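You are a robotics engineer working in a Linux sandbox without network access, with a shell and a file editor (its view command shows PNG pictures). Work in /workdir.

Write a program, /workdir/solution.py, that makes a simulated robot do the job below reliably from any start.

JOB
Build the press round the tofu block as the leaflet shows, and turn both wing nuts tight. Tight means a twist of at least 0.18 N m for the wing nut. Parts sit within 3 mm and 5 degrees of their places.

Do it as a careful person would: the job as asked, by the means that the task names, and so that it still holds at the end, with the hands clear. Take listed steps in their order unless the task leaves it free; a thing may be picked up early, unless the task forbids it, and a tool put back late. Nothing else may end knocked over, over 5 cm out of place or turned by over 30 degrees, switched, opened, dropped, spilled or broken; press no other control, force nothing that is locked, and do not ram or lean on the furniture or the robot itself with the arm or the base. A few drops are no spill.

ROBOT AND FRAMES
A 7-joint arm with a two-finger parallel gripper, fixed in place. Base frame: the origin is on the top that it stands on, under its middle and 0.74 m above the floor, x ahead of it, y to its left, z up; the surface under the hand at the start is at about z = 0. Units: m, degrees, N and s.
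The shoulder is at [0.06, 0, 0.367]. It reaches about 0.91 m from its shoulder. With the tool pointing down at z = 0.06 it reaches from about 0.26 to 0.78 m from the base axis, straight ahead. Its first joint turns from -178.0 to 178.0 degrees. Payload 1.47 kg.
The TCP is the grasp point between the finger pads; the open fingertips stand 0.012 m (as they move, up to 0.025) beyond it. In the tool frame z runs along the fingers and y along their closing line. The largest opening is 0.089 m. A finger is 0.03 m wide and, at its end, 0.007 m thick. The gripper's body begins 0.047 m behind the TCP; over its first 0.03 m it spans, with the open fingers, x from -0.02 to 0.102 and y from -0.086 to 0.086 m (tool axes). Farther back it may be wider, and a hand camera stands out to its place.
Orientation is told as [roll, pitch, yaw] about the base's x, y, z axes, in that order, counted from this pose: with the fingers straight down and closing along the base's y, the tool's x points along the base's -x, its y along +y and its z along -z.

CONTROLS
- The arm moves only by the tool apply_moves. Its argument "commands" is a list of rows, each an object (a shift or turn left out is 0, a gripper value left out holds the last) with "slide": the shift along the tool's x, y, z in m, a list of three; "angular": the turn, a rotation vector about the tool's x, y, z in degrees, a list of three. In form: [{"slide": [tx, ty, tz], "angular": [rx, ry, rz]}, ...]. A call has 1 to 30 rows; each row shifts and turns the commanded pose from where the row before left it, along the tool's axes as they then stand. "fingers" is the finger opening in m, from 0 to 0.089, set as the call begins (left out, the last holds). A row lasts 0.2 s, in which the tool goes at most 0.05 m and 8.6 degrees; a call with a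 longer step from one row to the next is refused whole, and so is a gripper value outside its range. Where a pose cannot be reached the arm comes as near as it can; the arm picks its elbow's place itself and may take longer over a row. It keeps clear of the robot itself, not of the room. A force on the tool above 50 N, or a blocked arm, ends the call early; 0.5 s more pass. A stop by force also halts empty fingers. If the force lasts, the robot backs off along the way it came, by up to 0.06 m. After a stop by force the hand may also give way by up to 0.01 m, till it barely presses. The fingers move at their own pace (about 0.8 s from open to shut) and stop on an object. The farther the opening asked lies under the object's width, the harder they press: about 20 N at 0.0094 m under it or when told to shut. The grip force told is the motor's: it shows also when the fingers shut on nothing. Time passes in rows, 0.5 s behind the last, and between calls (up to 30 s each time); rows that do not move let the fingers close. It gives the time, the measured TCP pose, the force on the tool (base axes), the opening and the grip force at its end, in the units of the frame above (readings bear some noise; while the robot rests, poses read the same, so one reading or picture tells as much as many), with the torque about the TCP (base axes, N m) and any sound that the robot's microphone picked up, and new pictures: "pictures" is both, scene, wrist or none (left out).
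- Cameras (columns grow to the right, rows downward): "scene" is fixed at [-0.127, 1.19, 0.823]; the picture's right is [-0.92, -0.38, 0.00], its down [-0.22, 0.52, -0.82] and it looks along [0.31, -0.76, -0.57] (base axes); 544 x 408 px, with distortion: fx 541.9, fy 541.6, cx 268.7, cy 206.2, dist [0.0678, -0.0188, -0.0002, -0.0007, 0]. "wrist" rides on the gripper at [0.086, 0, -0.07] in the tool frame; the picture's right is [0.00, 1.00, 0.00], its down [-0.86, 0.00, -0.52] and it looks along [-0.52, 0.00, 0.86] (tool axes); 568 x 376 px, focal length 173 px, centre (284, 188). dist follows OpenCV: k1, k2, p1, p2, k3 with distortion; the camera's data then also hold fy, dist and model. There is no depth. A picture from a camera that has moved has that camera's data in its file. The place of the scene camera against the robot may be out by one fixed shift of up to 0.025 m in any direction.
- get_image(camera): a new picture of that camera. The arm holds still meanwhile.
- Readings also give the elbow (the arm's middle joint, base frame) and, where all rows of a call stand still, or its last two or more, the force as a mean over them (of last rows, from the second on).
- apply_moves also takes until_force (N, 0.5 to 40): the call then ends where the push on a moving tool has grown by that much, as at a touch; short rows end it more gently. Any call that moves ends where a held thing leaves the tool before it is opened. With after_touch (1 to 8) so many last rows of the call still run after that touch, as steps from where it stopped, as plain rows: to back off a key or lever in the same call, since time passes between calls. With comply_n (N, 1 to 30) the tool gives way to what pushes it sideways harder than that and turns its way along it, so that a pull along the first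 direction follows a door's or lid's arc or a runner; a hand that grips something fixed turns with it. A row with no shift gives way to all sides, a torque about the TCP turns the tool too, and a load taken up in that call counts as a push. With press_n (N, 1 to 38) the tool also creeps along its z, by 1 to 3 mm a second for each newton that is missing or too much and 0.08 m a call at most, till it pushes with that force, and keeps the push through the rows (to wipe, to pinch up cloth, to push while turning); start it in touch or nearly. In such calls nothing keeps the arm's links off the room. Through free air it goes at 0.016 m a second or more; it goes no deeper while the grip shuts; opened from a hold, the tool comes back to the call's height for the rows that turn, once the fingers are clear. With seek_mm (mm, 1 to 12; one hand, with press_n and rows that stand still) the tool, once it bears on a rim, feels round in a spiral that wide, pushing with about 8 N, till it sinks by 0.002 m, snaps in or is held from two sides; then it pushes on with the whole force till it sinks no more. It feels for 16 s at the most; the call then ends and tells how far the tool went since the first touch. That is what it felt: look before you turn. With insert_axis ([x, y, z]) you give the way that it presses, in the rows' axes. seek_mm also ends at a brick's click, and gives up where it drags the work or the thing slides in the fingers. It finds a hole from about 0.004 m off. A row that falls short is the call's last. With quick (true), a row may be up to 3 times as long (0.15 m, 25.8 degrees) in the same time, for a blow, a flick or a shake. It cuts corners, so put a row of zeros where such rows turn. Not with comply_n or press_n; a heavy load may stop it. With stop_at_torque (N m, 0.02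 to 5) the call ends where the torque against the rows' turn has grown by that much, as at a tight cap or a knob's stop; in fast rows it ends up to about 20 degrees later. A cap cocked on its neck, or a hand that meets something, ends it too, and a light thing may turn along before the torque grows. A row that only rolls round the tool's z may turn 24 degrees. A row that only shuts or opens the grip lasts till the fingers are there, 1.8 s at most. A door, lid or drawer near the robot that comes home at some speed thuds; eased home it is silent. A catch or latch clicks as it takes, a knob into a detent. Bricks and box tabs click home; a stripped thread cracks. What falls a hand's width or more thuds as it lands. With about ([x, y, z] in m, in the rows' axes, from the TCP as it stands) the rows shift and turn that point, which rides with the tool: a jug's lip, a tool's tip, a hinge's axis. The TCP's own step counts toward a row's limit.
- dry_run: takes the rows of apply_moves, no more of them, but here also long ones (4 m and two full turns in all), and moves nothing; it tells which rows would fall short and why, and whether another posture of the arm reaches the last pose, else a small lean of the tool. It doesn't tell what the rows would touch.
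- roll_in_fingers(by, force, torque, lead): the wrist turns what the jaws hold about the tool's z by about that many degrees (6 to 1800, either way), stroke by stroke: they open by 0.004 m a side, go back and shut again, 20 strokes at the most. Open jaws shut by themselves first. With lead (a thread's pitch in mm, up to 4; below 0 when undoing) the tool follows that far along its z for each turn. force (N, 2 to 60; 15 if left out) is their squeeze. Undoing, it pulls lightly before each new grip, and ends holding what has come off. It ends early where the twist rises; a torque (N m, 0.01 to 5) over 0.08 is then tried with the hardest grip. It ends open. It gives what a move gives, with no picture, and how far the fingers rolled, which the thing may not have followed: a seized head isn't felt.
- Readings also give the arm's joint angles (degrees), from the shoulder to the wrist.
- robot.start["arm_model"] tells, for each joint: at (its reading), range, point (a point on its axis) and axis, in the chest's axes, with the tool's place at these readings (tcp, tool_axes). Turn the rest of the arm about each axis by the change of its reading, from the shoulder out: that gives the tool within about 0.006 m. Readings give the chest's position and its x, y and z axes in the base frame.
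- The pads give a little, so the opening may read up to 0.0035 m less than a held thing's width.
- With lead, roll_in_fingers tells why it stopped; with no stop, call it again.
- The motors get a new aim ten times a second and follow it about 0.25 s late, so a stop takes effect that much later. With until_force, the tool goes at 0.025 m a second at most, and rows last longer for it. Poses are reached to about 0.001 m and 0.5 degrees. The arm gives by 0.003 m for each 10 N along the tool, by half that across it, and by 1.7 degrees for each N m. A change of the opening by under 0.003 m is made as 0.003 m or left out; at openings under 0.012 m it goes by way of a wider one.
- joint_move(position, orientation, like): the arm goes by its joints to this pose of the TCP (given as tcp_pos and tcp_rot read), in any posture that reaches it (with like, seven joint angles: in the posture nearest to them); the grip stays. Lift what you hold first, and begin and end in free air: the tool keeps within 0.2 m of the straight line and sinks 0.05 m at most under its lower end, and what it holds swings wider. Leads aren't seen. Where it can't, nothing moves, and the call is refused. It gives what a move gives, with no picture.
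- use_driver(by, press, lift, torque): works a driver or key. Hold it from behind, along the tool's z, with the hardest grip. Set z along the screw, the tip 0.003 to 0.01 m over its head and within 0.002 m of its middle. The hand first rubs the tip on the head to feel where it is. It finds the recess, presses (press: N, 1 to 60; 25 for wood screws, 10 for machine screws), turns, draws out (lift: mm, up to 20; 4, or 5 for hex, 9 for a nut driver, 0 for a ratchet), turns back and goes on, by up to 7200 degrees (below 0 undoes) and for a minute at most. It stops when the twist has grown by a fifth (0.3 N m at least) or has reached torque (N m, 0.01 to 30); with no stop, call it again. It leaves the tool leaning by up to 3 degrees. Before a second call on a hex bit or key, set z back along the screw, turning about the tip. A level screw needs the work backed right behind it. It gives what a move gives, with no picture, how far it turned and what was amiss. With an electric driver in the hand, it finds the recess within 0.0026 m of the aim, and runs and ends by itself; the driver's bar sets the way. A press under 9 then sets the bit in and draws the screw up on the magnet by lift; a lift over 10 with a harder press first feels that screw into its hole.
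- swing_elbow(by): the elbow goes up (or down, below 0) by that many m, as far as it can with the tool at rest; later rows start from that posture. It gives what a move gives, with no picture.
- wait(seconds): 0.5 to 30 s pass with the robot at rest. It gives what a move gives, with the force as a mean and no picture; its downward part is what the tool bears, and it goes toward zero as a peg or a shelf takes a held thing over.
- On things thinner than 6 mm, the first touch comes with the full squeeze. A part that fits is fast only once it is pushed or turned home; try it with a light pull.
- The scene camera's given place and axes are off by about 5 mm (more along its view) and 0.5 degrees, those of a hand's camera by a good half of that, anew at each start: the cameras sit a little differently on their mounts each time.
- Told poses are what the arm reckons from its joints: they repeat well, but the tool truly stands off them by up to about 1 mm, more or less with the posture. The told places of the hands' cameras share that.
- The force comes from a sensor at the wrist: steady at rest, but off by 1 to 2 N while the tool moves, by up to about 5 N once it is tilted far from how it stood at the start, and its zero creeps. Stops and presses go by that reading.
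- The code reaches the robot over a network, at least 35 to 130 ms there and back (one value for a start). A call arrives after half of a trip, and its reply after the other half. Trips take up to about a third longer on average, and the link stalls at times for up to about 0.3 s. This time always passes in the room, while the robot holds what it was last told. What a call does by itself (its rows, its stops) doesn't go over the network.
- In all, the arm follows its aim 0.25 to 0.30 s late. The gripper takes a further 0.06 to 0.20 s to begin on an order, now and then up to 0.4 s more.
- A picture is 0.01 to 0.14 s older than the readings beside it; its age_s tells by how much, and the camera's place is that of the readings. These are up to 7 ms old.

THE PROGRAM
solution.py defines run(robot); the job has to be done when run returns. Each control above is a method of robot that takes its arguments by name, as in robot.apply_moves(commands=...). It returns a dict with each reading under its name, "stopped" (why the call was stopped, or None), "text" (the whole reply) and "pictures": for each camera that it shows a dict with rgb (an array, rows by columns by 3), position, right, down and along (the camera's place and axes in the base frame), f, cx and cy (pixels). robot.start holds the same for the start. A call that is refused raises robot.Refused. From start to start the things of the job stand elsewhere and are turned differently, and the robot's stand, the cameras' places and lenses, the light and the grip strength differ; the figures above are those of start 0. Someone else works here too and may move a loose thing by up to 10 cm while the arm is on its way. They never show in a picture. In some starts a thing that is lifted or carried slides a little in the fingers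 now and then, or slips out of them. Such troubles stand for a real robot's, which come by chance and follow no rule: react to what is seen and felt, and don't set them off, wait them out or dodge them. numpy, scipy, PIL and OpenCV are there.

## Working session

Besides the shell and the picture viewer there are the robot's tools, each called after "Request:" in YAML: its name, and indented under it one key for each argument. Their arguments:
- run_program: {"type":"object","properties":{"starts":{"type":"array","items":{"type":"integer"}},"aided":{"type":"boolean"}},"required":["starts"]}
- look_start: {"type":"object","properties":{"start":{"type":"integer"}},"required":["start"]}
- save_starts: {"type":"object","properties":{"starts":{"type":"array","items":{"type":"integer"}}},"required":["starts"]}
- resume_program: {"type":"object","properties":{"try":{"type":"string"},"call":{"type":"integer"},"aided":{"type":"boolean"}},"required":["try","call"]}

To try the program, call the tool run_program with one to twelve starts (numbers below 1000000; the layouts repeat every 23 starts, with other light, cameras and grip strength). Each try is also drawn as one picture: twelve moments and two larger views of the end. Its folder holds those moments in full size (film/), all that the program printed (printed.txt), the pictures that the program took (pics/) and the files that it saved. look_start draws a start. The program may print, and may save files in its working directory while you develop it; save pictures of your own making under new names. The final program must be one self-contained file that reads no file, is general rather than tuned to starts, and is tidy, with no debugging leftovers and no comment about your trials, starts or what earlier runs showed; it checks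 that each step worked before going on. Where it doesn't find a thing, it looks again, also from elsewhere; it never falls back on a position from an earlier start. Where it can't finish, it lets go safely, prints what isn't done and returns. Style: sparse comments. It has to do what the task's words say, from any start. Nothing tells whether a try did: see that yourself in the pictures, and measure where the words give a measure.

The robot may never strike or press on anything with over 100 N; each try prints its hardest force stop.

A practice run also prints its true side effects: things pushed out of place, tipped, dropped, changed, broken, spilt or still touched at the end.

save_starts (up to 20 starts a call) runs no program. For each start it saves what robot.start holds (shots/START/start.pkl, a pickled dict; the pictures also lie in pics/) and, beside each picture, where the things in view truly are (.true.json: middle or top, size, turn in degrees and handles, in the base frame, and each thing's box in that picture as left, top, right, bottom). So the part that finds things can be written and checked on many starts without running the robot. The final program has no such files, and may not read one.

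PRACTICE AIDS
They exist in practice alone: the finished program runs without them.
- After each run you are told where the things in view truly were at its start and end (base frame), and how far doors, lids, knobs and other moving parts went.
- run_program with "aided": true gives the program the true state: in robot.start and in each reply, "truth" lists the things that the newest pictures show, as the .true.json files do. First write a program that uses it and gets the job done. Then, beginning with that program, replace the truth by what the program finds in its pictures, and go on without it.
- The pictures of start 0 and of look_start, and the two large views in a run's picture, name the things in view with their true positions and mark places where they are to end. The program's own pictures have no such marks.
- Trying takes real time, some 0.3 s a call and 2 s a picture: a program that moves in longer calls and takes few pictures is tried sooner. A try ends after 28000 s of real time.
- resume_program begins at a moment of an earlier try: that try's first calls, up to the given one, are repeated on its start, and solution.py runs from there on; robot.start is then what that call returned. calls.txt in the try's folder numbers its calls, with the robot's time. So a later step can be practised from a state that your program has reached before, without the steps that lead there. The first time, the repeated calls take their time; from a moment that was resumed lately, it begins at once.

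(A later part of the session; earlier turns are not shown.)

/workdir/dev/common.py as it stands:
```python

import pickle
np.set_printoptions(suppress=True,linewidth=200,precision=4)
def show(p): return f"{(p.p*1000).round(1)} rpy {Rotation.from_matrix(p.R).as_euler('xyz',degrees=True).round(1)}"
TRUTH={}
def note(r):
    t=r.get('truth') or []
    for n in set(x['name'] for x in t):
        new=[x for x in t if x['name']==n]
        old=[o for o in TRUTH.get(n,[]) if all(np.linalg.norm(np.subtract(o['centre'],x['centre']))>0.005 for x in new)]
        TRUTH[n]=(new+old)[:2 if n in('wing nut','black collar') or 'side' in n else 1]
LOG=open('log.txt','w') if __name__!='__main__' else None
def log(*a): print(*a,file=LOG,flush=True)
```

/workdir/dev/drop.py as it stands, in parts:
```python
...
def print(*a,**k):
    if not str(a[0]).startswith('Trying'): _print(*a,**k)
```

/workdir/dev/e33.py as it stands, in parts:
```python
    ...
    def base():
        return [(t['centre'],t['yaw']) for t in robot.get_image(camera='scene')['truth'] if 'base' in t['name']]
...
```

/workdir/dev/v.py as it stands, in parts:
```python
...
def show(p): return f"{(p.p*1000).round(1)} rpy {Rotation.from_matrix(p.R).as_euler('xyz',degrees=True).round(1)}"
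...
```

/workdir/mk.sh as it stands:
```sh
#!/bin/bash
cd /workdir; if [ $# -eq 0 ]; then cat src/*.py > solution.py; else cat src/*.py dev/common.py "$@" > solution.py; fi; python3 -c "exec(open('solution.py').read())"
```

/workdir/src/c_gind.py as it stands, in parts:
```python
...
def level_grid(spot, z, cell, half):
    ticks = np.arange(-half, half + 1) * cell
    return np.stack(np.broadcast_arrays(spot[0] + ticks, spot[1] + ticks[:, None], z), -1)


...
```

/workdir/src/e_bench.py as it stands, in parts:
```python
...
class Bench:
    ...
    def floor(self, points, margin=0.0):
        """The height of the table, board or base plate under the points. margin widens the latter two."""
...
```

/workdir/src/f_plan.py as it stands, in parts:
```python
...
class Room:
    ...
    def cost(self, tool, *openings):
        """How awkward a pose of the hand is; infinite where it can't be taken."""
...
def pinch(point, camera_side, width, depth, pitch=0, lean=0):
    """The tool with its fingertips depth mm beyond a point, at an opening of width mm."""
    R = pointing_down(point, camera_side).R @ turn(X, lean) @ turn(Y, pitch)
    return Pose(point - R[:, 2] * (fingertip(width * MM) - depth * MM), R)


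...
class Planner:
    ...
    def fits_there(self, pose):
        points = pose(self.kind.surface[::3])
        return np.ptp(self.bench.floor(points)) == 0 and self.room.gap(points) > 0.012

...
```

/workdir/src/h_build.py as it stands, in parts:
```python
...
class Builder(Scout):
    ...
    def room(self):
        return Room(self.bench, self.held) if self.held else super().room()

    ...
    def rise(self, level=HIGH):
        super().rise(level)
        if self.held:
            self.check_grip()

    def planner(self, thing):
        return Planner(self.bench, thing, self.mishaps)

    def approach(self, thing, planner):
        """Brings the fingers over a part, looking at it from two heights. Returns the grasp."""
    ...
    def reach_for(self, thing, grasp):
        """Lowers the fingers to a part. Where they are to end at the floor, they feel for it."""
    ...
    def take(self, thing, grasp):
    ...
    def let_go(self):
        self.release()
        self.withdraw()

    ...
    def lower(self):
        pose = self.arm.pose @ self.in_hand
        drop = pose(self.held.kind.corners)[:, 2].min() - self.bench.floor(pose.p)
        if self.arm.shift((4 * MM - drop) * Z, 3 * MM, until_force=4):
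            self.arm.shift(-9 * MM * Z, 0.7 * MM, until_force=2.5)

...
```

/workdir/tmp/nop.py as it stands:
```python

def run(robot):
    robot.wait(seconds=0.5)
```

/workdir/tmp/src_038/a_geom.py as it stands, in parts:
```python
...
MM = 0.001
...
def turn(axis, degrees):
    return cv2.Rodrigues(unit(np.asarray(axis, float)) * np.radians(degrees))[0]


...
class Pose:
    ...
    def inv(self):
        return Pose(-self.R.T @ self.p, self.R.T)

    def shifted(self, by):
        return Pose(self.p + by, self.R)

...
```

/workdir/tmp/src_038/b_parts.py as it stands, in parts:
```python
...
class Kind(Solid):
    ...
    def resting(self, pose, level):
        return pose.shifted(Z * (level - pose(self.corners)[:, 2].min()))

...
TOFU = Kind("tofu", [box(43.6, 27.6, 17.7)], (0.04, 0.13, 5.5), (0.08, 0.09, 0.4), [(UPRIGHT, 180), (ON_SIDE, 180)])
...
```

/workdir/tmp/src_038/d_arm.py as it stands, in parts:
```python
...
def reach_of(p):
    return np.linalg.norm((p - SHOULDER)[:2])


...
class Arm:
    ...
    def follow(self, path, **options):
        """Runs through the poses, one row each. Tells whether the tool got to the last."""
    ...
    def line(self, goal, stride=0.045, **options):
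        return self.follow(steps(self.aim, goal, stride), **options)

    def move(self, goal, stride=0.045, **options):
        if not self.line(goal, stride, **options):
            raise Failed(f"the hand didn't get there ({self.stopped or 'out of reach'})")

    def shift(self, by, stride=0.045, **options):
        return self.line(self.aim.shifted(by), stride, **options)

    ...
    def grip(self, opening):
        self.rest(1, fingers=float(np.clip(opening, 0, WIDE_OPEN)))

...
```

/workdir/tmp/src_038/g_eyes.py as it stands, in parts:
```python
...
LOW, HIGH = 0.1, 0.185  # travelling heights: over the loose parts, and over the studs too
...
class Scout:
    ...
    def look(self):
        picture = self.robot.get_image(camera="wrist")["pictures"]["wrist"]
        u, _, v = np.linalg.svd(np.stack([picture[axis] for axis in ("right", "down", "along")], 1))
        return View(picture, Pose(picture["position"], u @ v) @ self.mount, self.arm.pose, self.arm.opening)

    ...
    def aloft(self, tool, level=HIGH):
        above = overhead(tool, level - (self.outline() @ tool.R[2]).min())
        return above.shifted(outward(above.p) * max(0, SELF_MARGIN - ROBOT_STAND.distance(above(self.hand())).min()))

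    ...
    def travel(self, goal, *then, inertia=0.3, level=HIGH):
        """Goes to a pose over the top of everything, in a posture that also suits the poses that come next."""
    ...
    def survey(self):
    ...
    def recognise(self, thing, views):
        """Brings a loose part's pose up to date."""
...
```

View /workdir/tmp/n.png

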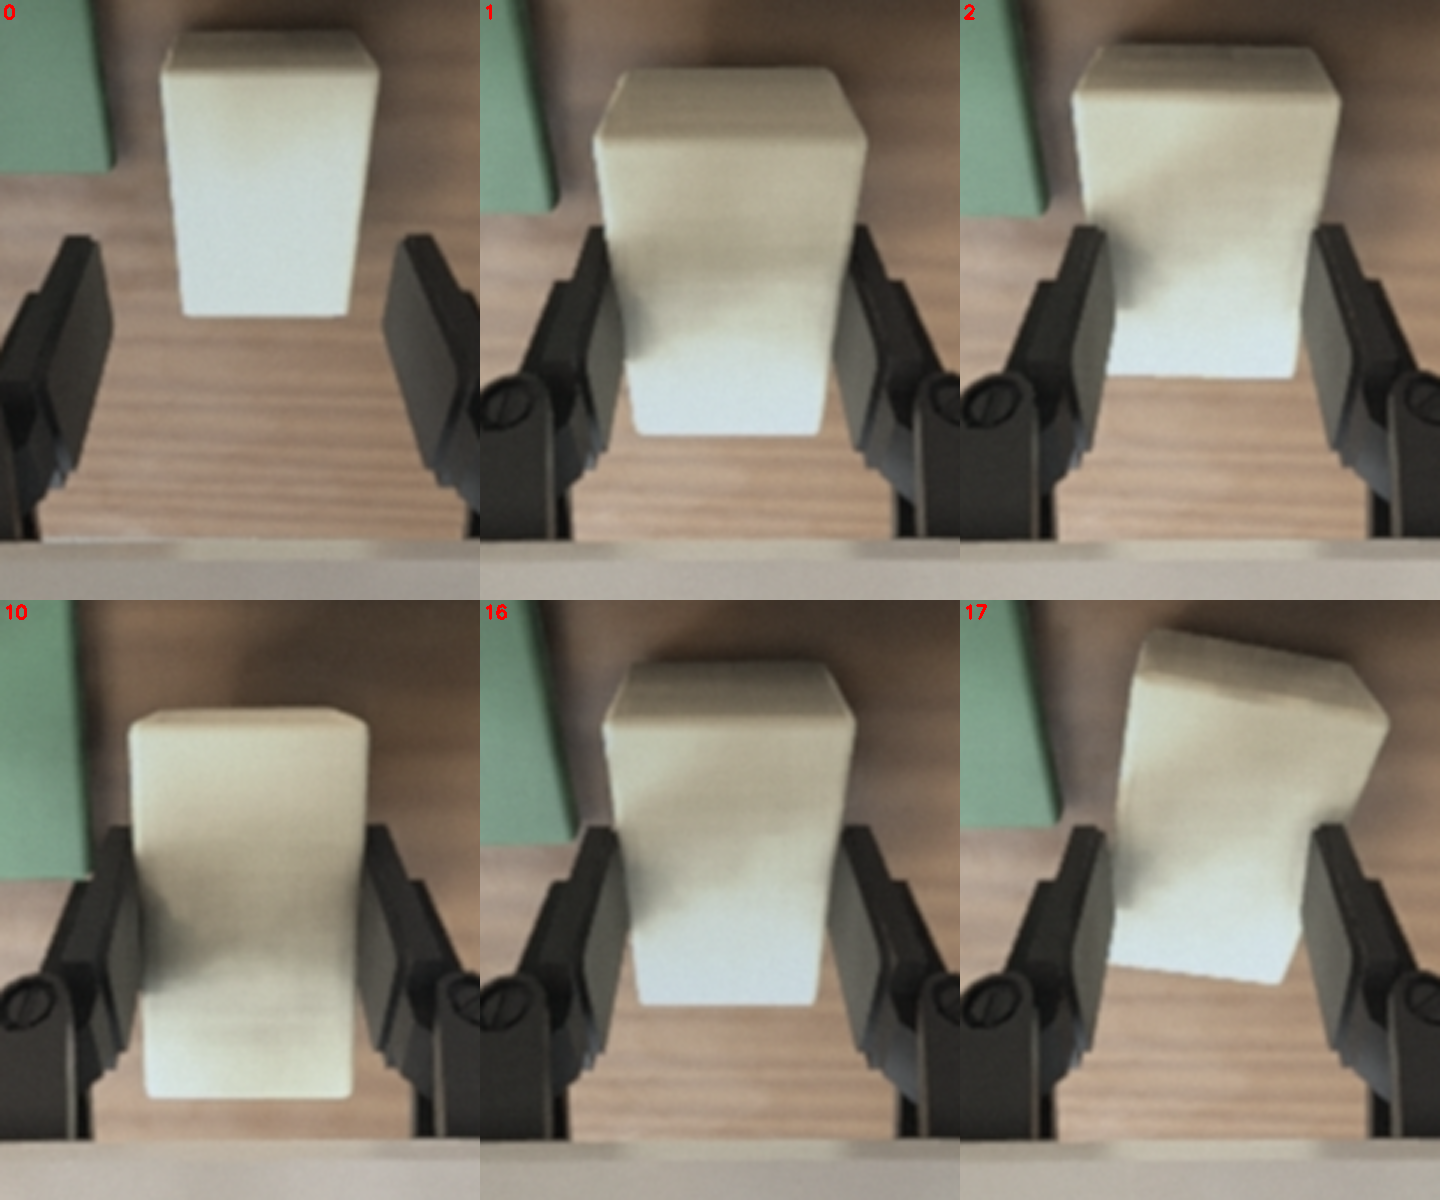

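```bash
cd /workdir; cat > dev/e36.py <<'E'
TOFU_SQUEEZE=2
def _run(robot):
    b=Builder(robot); b.survey(); arm=b.arm; th=[t for t in b.bench.loose if t.kind is TOFU][0]; R=open('res.txt','w')
    P=b.planner(th); opts=[]
    G=lambda side,pitch,dy=0: pinch(TOFU.high*Z,side,55 if side%180==0 else 87.5,26,pitch)@Pose(dy*MM*Y)
    for p in level_grid(b.bench.base.pose.p,0,0.03,14).reshape(-1,3):
        if not 0.38<reach_of(p)<0.58 or b.bench.floor(p)!=0.01: continue
        for yaw in range(0,360,30):
            po=TOFU.resting(Pose(p,turn(Z,yaw)),0.01)
            if P.fits_there(po): opts.append((max(P.room.cost(po@G(s,pi),0.089) for s in(0,90) for pi in(0,20)),po))
    c,put=min(opts,key=first); log('spot',c,show(put))
    g=b.approach(th,P); b.reach_for(th,g); b.take(th,g)
    tool=min((put@Pose(R=turn(Z,a))@b.in_hand.inv() for a in (0,180)),key=lambda t:P.room.cost(t,g.opening))
    b.travel(tool.shifted(0.04*Z),tool); b.lower(); b.let_go(); th.pose=put
    VAR={'A':(0,(56.8,53.7,50.6),0),'B':(0,(55.5,52.4,49.3),0),'C':(90,(85.9,82.8,79.7),0),'D':(0,(56.8,53.7,50.6,47.5),0.8),'E':(0,(50,),0)}
    r=np.random.default_rng(int(robot.start['pictures']['wrist']['rgb'].sum()))
    for name in 'ACBACBACBEACBEDACBEDACBEDD':
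        side,steps_,up=VAR[name]; pitch=r.choice([0,10,20]); dy=0 if side else r.uniform(-1,1)
        try:
            tool=th.pose@G(side,pitch,dy); o=0.089 if side else 0.067
            b.travel(b.aloft(tool,LOW),tool,level=LOW)
            arm.move(tool.shifted(0.042*Z),0.02,fingers=o); v=b.look(); b.recognise(th,[v])
            tool=th.pose@G(side,pitch,dy)
            arm.move(tool.shifted(0.036*Z),0.02); arm.move(tool,0.005,until_force=4)
        except Failed as e:
            print(name,'x',str(e)[:60],file=R,flush=True); continue
        out=[]
        def rec(): out.append(f"{arm.opening*1000:.0f}:{arm.squeeze}"+'!'*bool(arm.stopped))
        def slid():
            b.look(); t=[t for t in _LAST['truth'] if t['name']=='tofu block']; out.append(f"({(arm.pose.p[2]-tool.p[2]-t[0]['centre'][2]+0.028)*1000:.0f} t{t[0]['tilt']} {round(t[0]['size'][0]*1000)}x{round(t[0]['size'][1]*1000)})")
        for i,w in enumerate(steps_):
            a=arm.aim.shifted(Z*up*MM*(i>0)); arm.follow([a]*6,fingers=w*MM); rec()
        out+=['|']; arm.shift(0.016*Z,4*MM); rec()
        for _ in range(2):
            if arm.squeeze>0.7: arm.follow([tool.shifted(Z*(0.01+0.012*k)) for k in (1,2,1,0)*7]); rec()
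        slid()
        if arm.squeeze>0.7: arm.line(tool,0.005,until_force=3)
        arm.grip(o); arm.line(tool.shifted(0.045*Z),0.01)
        print(name,pitch,round(dy,1),*out,'call',_LAST['n'],file=R,flush=True)
    b.rise()
E
./mk.sh tmp/nop.py
```

```text
(no output)
```

Request:
resume_program:
  try: "025_start3"
  call: 54

```text
start 3: the program ran to its end; ended at 114 s after 1 calls; force stops 0; side effects: none; picture: runs/047_start3/film.png
truly, at the start (base frame, m): tofu press base middle [0.294, 0.321, 0.07], turned -93.0 degrees; tofu block middle [0.241, 0.132, 0.028], turned -156.0 degrees; long mould side middle [0.192, 0.624, 0.041], turned -92.0 degrees; short mould side middle [0.342, 0.62, 0.037], turned -92.0 degrees; black collar middle [0.342, 0.113, 0.016], turned -54.0 degrees; long mould side middle [0.267, 0.622, 0.041], turned -92.0 degrees; short mould side middle [0.417, 0.617, 0.037], turned -92.0 degrees; black collar middle [0.291, -0.034, 0.016], turned -22.0 degrees; press lid middle [0.223, -0.02, 0.03], turned -92.0 degrees; press bar middle [0.484, -0.022, 0.016], turned 105.0 degrees; wing nut middle [0.38, -0.045, 0.019], turned -45.0 degrees; wing nut middle [0.342, -0.16, 0.009], turned -170.0 degrees
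truly, at the end (base frame, m): tofu press base middle [0.294, 0.321, 0.07], turned -93.0 degrees; tofu block middle [0.292, 0.318, 0.046], turned 92.0 degrees; long mould side middle [0.192, 0.624, 0.041], turned -92.0 degrees; short mould side middle [0.342, 0.62, 0.037], turned -92.0 degrees; black collar middle [0.342, 0.113, 0.016], turned -54.0 degrees; long mould side middle [0.267, 0.622, 0.041], turned -92.0 degrees; short mould side middle [0.417, 0.617, 0.037], turned -92.0 degrees; black collar middle [0.291, -0.034, 0.016], turned -22.0 degrees; press lid middle [0.223, -0.02, 0.03], turned -92.0 degrees; wing nut middle [0.378, -0.043, 0.019], turned -45.0 degrees; wing nut middle [0.342, -0.16, 0.009], turned -170.0 degrees; tofu press leaflet middle [0.588, 0.33, 0.133], turned -90.0 degrees; teal board middle [0.313, 0.02, 0.005], turned -90.0 degrees; green board middle [0.308, 0.641, 0.011], turned -92.0 degrees
```

```bash
cd /workdir; ./mk.sh dev/trace.py dev/e36.py
```

```text
(no output)
```

Request:
run_program:
  starts: [16,5,10]
  aided: true

```text
start 16: the program ran to its end; ended at 922 s after 469 calls; force stops 0; side effects: none; picture: runs/048_start16/film.png
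truly, at the start (base frame, m): tofu press base middle [0.297, 0.288, 0.07], turned -88.0 degrees; tofu block middle [0.251, 0.02, 0.028], turned 42.0 degrees; long mould side middle [0.198, 0.57, 0.041], turned -90.0 degrees; short mould side middle [0.348, 0.57, 0.037], turned -90.0 degrees; black collar middle [0.318, 0.103, 0.016], turned -60.0 degrees; long mould side middle [0.273, 0.57, 0.041], turned -90.0 degrees; short mould side middle [0.423, 0.57, 0.037], turned -90.0 degrees; black collar middle [0.343, -0.025, 0.016], turned -121.0 degrees; press lid middle [0.237, -0.107, 0.03], turned 100.0 degrees; press bar middle [0.413, -0.03, 0.018], turned -90.0 degrees; wing nut middle [0.31, -0.091, 0.019], turned 27.0 degrees; wing nut middle [0.272, -0.212, 0.008], turned -10.0 degrees; teal board middle [0.313, -0.03, 0.005], turned -90.0 degrees; tofu press leaflet middle [0.588, 0.28, 0.133], turned -90.0 degrees
truly, at the end (base frame, m): tofu press base middle [0.297, 0.288, 0.07], turned -88.0 degrees; tofu block middle [0.383, 0.481, 0.028], turned -180.0 degrees; long mould side middle [0.198, 0.57, 0.041], turned -90.0 degrees; short mould side middle [0.348, 0.57, 0.037], turned -90.0 degrees; black collar middle [0.318, 0.103, 0.016], turned -60.0 degrees; long mould side middle [0.273, 0.57, 0.041], turned -90.0 degrees; short mould side middle [0.423, 0.57, 0.037], turned -90.0 degrees; black collar middle [0.343, -0.025, 0.016], turned -121.0 degrees; press lid middle [0.237, -0.107, 0.03], turned 100.0 degrees; press bar middle [0.413, -0.03, 0.018], turned -90.0 degrees; wing nut middle [0.313, -0.089, 0.019], turned 27.0 degrees; wing nut middle [0.272, -0.212, 0.008], turned -10.0 degrees; green board middle [0.313, 0.59, 0.011],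 turned -90.0 degrees; tofu press leaflet middle [0.588, 0.28, 0.133], turned -90.0 degrees
cpu 45 pics 69 clock 921.5

start 5: the program ran to its end; ended at 974 s after 479 calls; force stops 0; side effects: none; picture: runs/048_start5/film.png
truly, at the start (base frame, m): tofu press base middle [0.286, -0.319, 0.07], turned 178.0 degrees; tofu block middle [-0.014, -0.252, 0.028], turned -8.0 degrees; long mould side middle [0.57, -0.198, 0.041], turned -180.0 degrees; short mould side middle [0.57, -0.348, 0.037], turned -180.0 degrees; black collar middle [0.066, -0.277, 0.016], turned -152.0 degrees; long mould side middle [0.57, -0.273, 0.041], turned -180.0 degrees; short mould side middle [0.57, -0.423, 0.037], turned -180.0 degrees; black collar middle [-0.156, -0.313, 0.016], turned -9.0 degrees; press lid middle [-0.18, -0.239, 0.03], turned 26.0 degrees; press bar middle [0.019, -0.391, 0.018], turned 166.0 degrees; wing nut middle [-0.088, -0.489, 0.011], turned 179.0 degrees; wing nut middle [-0.199, -0.351, 0.009], turned 3.0 degrees; tofu press leaflet middle [0.288, -0.586, 0.133], turned -180.0 degrees; green board middle [0.59, -0.313, 0.011], turned -180.0 degrees
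truly, at the end (base frame, m): tofu press base middle [0.286, -0.319, 0.07], turned 178.0 degrees; tofu block middle [0.468, -0.374, 0.028], turned -90.0 degrees; long mould side middle [0.57, -0.198, 0.041], turned 180.0 degrees; short mould side middle [0.57, -0.348, 0.037], turned 180.0 degrees; black collar middle [0.066, -0.277, 0.016], turned -152.0 degrees; long mould side middle [0.57, -0.273, 0.041], turned 180.0 degrees; short mould side middle [0.57, -0.423, 0.037], turned 180.0 degrees; black collar middle [-0.156, -0.313, 0.016], turned -9.0 degrees; press lid middle [-0.18, -0.239, 0.03], turned 26.0 degrees; press bar middle [0.019, -0.391, 0.018], turned 166.0 degrees; wing nut middle [-0.088, -0.489, 0.011], turned 179.0 degrees; wing nut middle [-0.199, -0.351, 0.009], turned 3.0 degrees; green board middle [0.59, -0.313, 0.011], turned 180.0 degrees; tofu press leaflet middle [0.288, -0.586, 0.133], turned -180.0 degrees
cpu 54 pics 70 clock 973.9

start 10: the program ran to its end; ended at 61 s after 39 calls; force stops 0; side effects: none; picture: runs/048_start10/film.png
truly, at the start (base frame, m): tofu press base middle [0.337, 0.166, 0.07], turned -172.0 degrees; tofu block middle [0.236, -0.048, 0.028], turned 123.0 degrees; long mould side middle [0.198, 0.52, 0.041], turned -90.0 degrees; short mould side middle [0.348, 0.52, 0.037], turned -90.0 degrees; black collar middle [0.319, 0.02, 0.016], turned 110.0 degrees; long mould side middle [0.273, 0.52, 0.041], turned -90.0 degrees; short mould side middle [0.423, 0.52, 0.037], turned -90.0 degrees; black collar middle [0.492, -0.077, 0.006], turned -91.0 degrees; press lid middle [0.215, -0.252, 0.03], turned -16.0 degrees; press bar middle [0.384, -0.172, 0.018], turned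 78.0 degrees; wing nut middle [0.27, -0.183, 0.019], turned -150.0 degrees; wing nut middle [0.453, -0.198, 0.019], turned 6.0 degrees; green board middle [0.313, 0.54, 0.011], turned -90.0 degrees; tofu press leaflet middle [0.596, 0.216, 0.133], turned -92.0 degrees
truly, at the end (base frame, m): tofu press base middle [0.337, 0.166, 0.07], turned -172.0 degrees; tofu block middle [0.236, -0.048, 0.028], turned 123.0 degrees; long mould side middle [0.198, 0.52, 0.041], turned -90.0 degrees; short mould side middle [0.348, 0.52, 0.037], turned -90.0 degrees; black collar middle [0.319, 0.02, 0.016], turned 110.0 degrees; long mould side middle [0.273, 0.52, 0.041], turned -90.0 degrees; short mould side middle [0.423, 0.52, 0.037], turned -90.0 degrees; black collar middle [0.492, -0.077, 0.006], turned -91.0 degrees; press lid middle [0.215, -0.252, 0.03], turned -16.0 degrees; press bar middle [0.384, -0.172, 0.018], turned 78.0 degrees; wing nut middle [0.27, -0.183, 0.019], turned -150.0 degrees; wing nut middle [0.453, -0.198, 0.019], turned 6.0 degrees; teal board middle [0.299, -0.125, 0.005], turned -94.0 degrees
Traceback (most recent call last):
  File "solution.py", line 2016, in run
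    try: _run(_R(robot))
         ~~~~^^^^^^^^^^^
  File "solution.py", line 2030, in _run
    c,put=min(opts,key=first); log('spot',c,show(put))
          ~~~^^^^^^^^^^^^^^^^
ValueError: min() iterable argument is empty

cpu 40 pics 15 clock 60.9
```

```bash
cd /workdir; cat runs/048_*/res.txt | sort -s -k1,1 | sed 's/ call.*//; s/ t0 / /; s/ 88x56//'
```

```text
A 0 0.4 57:0.4 54:1.8! 51:2.7 | 51:2.5 51:2.5 51:2.4 (0)
A 0 1.0 57:0.2 54:1.2 51:2.9 | 51:2.6 51:2.5 51:2.4 (0)
A 10 -0.8 57:0.4 54:1.6 51:3.3 | 51:2.3 51:3.2 51:2.8 (1)
A 20 0.6 57:0.0 62:0.9! 51:3.1 | 50:3.1 50:3.1 50:2.6 (0)
A 20 -0.7 57:0.4 53:1.7 51:2.9 | 51:2.5 51:2.9 51:2.6 (0)
A 10 -0.2 57:0.5 53:1.4 51:3.2 | 51:2.2 51:2.8 51:2.4 (-0)
A 20 0.2 57:0.1 54:1.2 51:3.3 | 51:2.9 51:2.5 51:2.3 (1)
A 0 -0.9 57:0.7 54:1.4 52:2.4 | 52:2.2 52:2.5 52:2.1 (1)
A 20 0.7 57:0.0 54:1.5 52:2.9 | 52:1.8 52:2.1 52:2.4 (1 t1)
A 0 0.8 57:0.1 54:1.6 52:2.4 | 52:2.3 52:1.9 52:2.0 (0)
A 10 0.9 57:0.1 55:0.1! 51:2.8 | 51:2.2 51:2.5 51:2.3 (0)
A 0 0.0 57:0.0 54:1.1! 51:2.3 | 51:1.7 51:2.0 51:2.3 (-0)
B 20 0.3 56:0.7 52:2.2 51:3.3 | 50:2.9 50:2.9 50:2.9 (1)
B 0 0.1 56:0.2 53:1.9 52:4.4! | 50:3.2 50:3.3 50:2.9 (1)
B 10 -0.8 56:0.7 53:1.3 50:3.6 | 50:3.5 50:2.9 50:3.2 (1)
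B 10 -0.9 56:0.4 53:1.9 50:1.1! | 50:3.3 50:3.4 50:3.4 (8)
B 20 0.7 56:0.3 53:1.5 53:10.4! | 50:3.2 50:2.3 50:2.8 (1)
B 20 -0.3 57:1.0 53:1.9! 50:3.5 | 50:2.9 50:3.6 50:3.1 (0)
B 0 0.6 56:0.5 53:1.9 50:3.7 | 50:3.7 50:3.0 50:3.3 (1)
B 20 -0.5 56:0.4 53:1.7 50:3.5 | 50:3.4 50:3.3 50:3.0 (1)
B 0 0.6 56:0.9 53:1.7 50:4.3 | 50:3.0 50:2.8 50:3.0 (1)
B 0 -0.9 56:0.3 53:2.1 50:3.8 | 50:3.0 50:3.2 50:3.5 (1)
B 10 0.9 56:0.6 53:1.5 50:3.7 | 50:3.0 50:2.7 50:3.5 (0)
B 20 -0.8 56:0.7 53:1.6 50:3.0 | 50:3.1 50:3.0 50:3.2 (0)
C x the hand didn't get there (stopped in row 5: the force on th
C 10 0 87:1.6 84:1.8 81:3.3! | 80:2.6 80:2.2 80:1.8 (1)
C 0 0 87:1.2 83:1.4! 80:3.4 | 80:2.0 80:2.3 80:2.2 (-0)
C 20 0 87:0.8 83:2.1 81:3.9 | 80:2.5 80:2.1 80:2.2 (1)
C 0 0 86:0.9! 83:2.3 80:2.7 | 80:2.1 80:1.9 80:2.5 (0)
C 20 0 87:1.1 82:2.3 81:3.3 | 80:1.8 80:2.1 80:1.6 (2 t1)
C 10 0 86:0.1 83:1.6 81:3.5 | 81:2.3 81:2.1 81:1.8 (1)
C 10 0 86:1.1 84:1.6 81:2.8 | 80:1.4 80:2.6 80:2.3 (0)
C 0 0 86:0.8 78:11.8 81:2.6 | 80:2.2 80:1.9 80:2.4 (0)
C 0 0 86:1.1 84:2.0 81:2.8 | 80:1.9 80:2.3 80:2.6 (1)
C 20 0 86:1.4 83:1.5 81:2.5 | 81:1.9 81:2.4 81:1.6 (1)
C 0 0 86:0.9 83:2.2 80:2.7 | 80:2.0 80:2.0 80:2.1 (1)
D 20 -0.3 57:0.2 53:1.0 51:2.3 49:4.5 | 49:4.3 49:4.8 49:4.5 (2)
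D 0 -1.0 57:1.0 53:0.9 51:2.1 49:4.0 | 49:4.1 49:4.7 49:4.1 (1)
D 0 0.7 57:0.1 53:0.8! 51:3.3 49:5.0 | 49:4.1 49:3.8 49:4.4 (1)
D 20 -0.4 57:0.3 53:2.0 51:1.4 49:4.9 | 49:4.7 49:4.7 49:4.6 (3)
D 0 0.3 57:0.0 55:0.1! 51:1.7 49:4.2 | 49:4.5 49:4.4 49:3.9 (2)
D 20 0.7 57:0.7 54:0.9 52:2.1 49:4.1 | 49:3.7 49:3.7 49:4.6 (2)
D 10 0.3 57:0.1 54:1.1 52:2.8 49:3.4 | 49:3.6 49:3.7 49:3.9 (2)
D 20 0.8 57:0.0 54:1.0 52:1.8 49:4.5 | 49:4.0 49:4.2 49:3.9 (2)
E 10 -0.5 52:2.6 | 53:6.2! 51:3.4 51:3.7 (12)
E 10 -0.9 52:3.9! | 50:2.8 50:3.0 50:2.8 (0)
E 0 1.0 51:2.0! | 51:3.0 51:2.4 51:2.1 (-1)
E 0 0.8 51:3.1 | 51:2.5 51:1.8 51:2.1 (0)
E 10 -0.1 51:2.8 | 51:2.5 51:2.6 51:2.3 (0)
E 20 0.3 51:3.1 | 51:2.6 51:2.8 51:2.3 (1)
E 10 0.9 51:2.7 | 51:2.3 51:2.1 51:2.5 (0)
E 20 0.3 51:2.8 | 51:2.4 51:2.8 51:1.9 (1)
```

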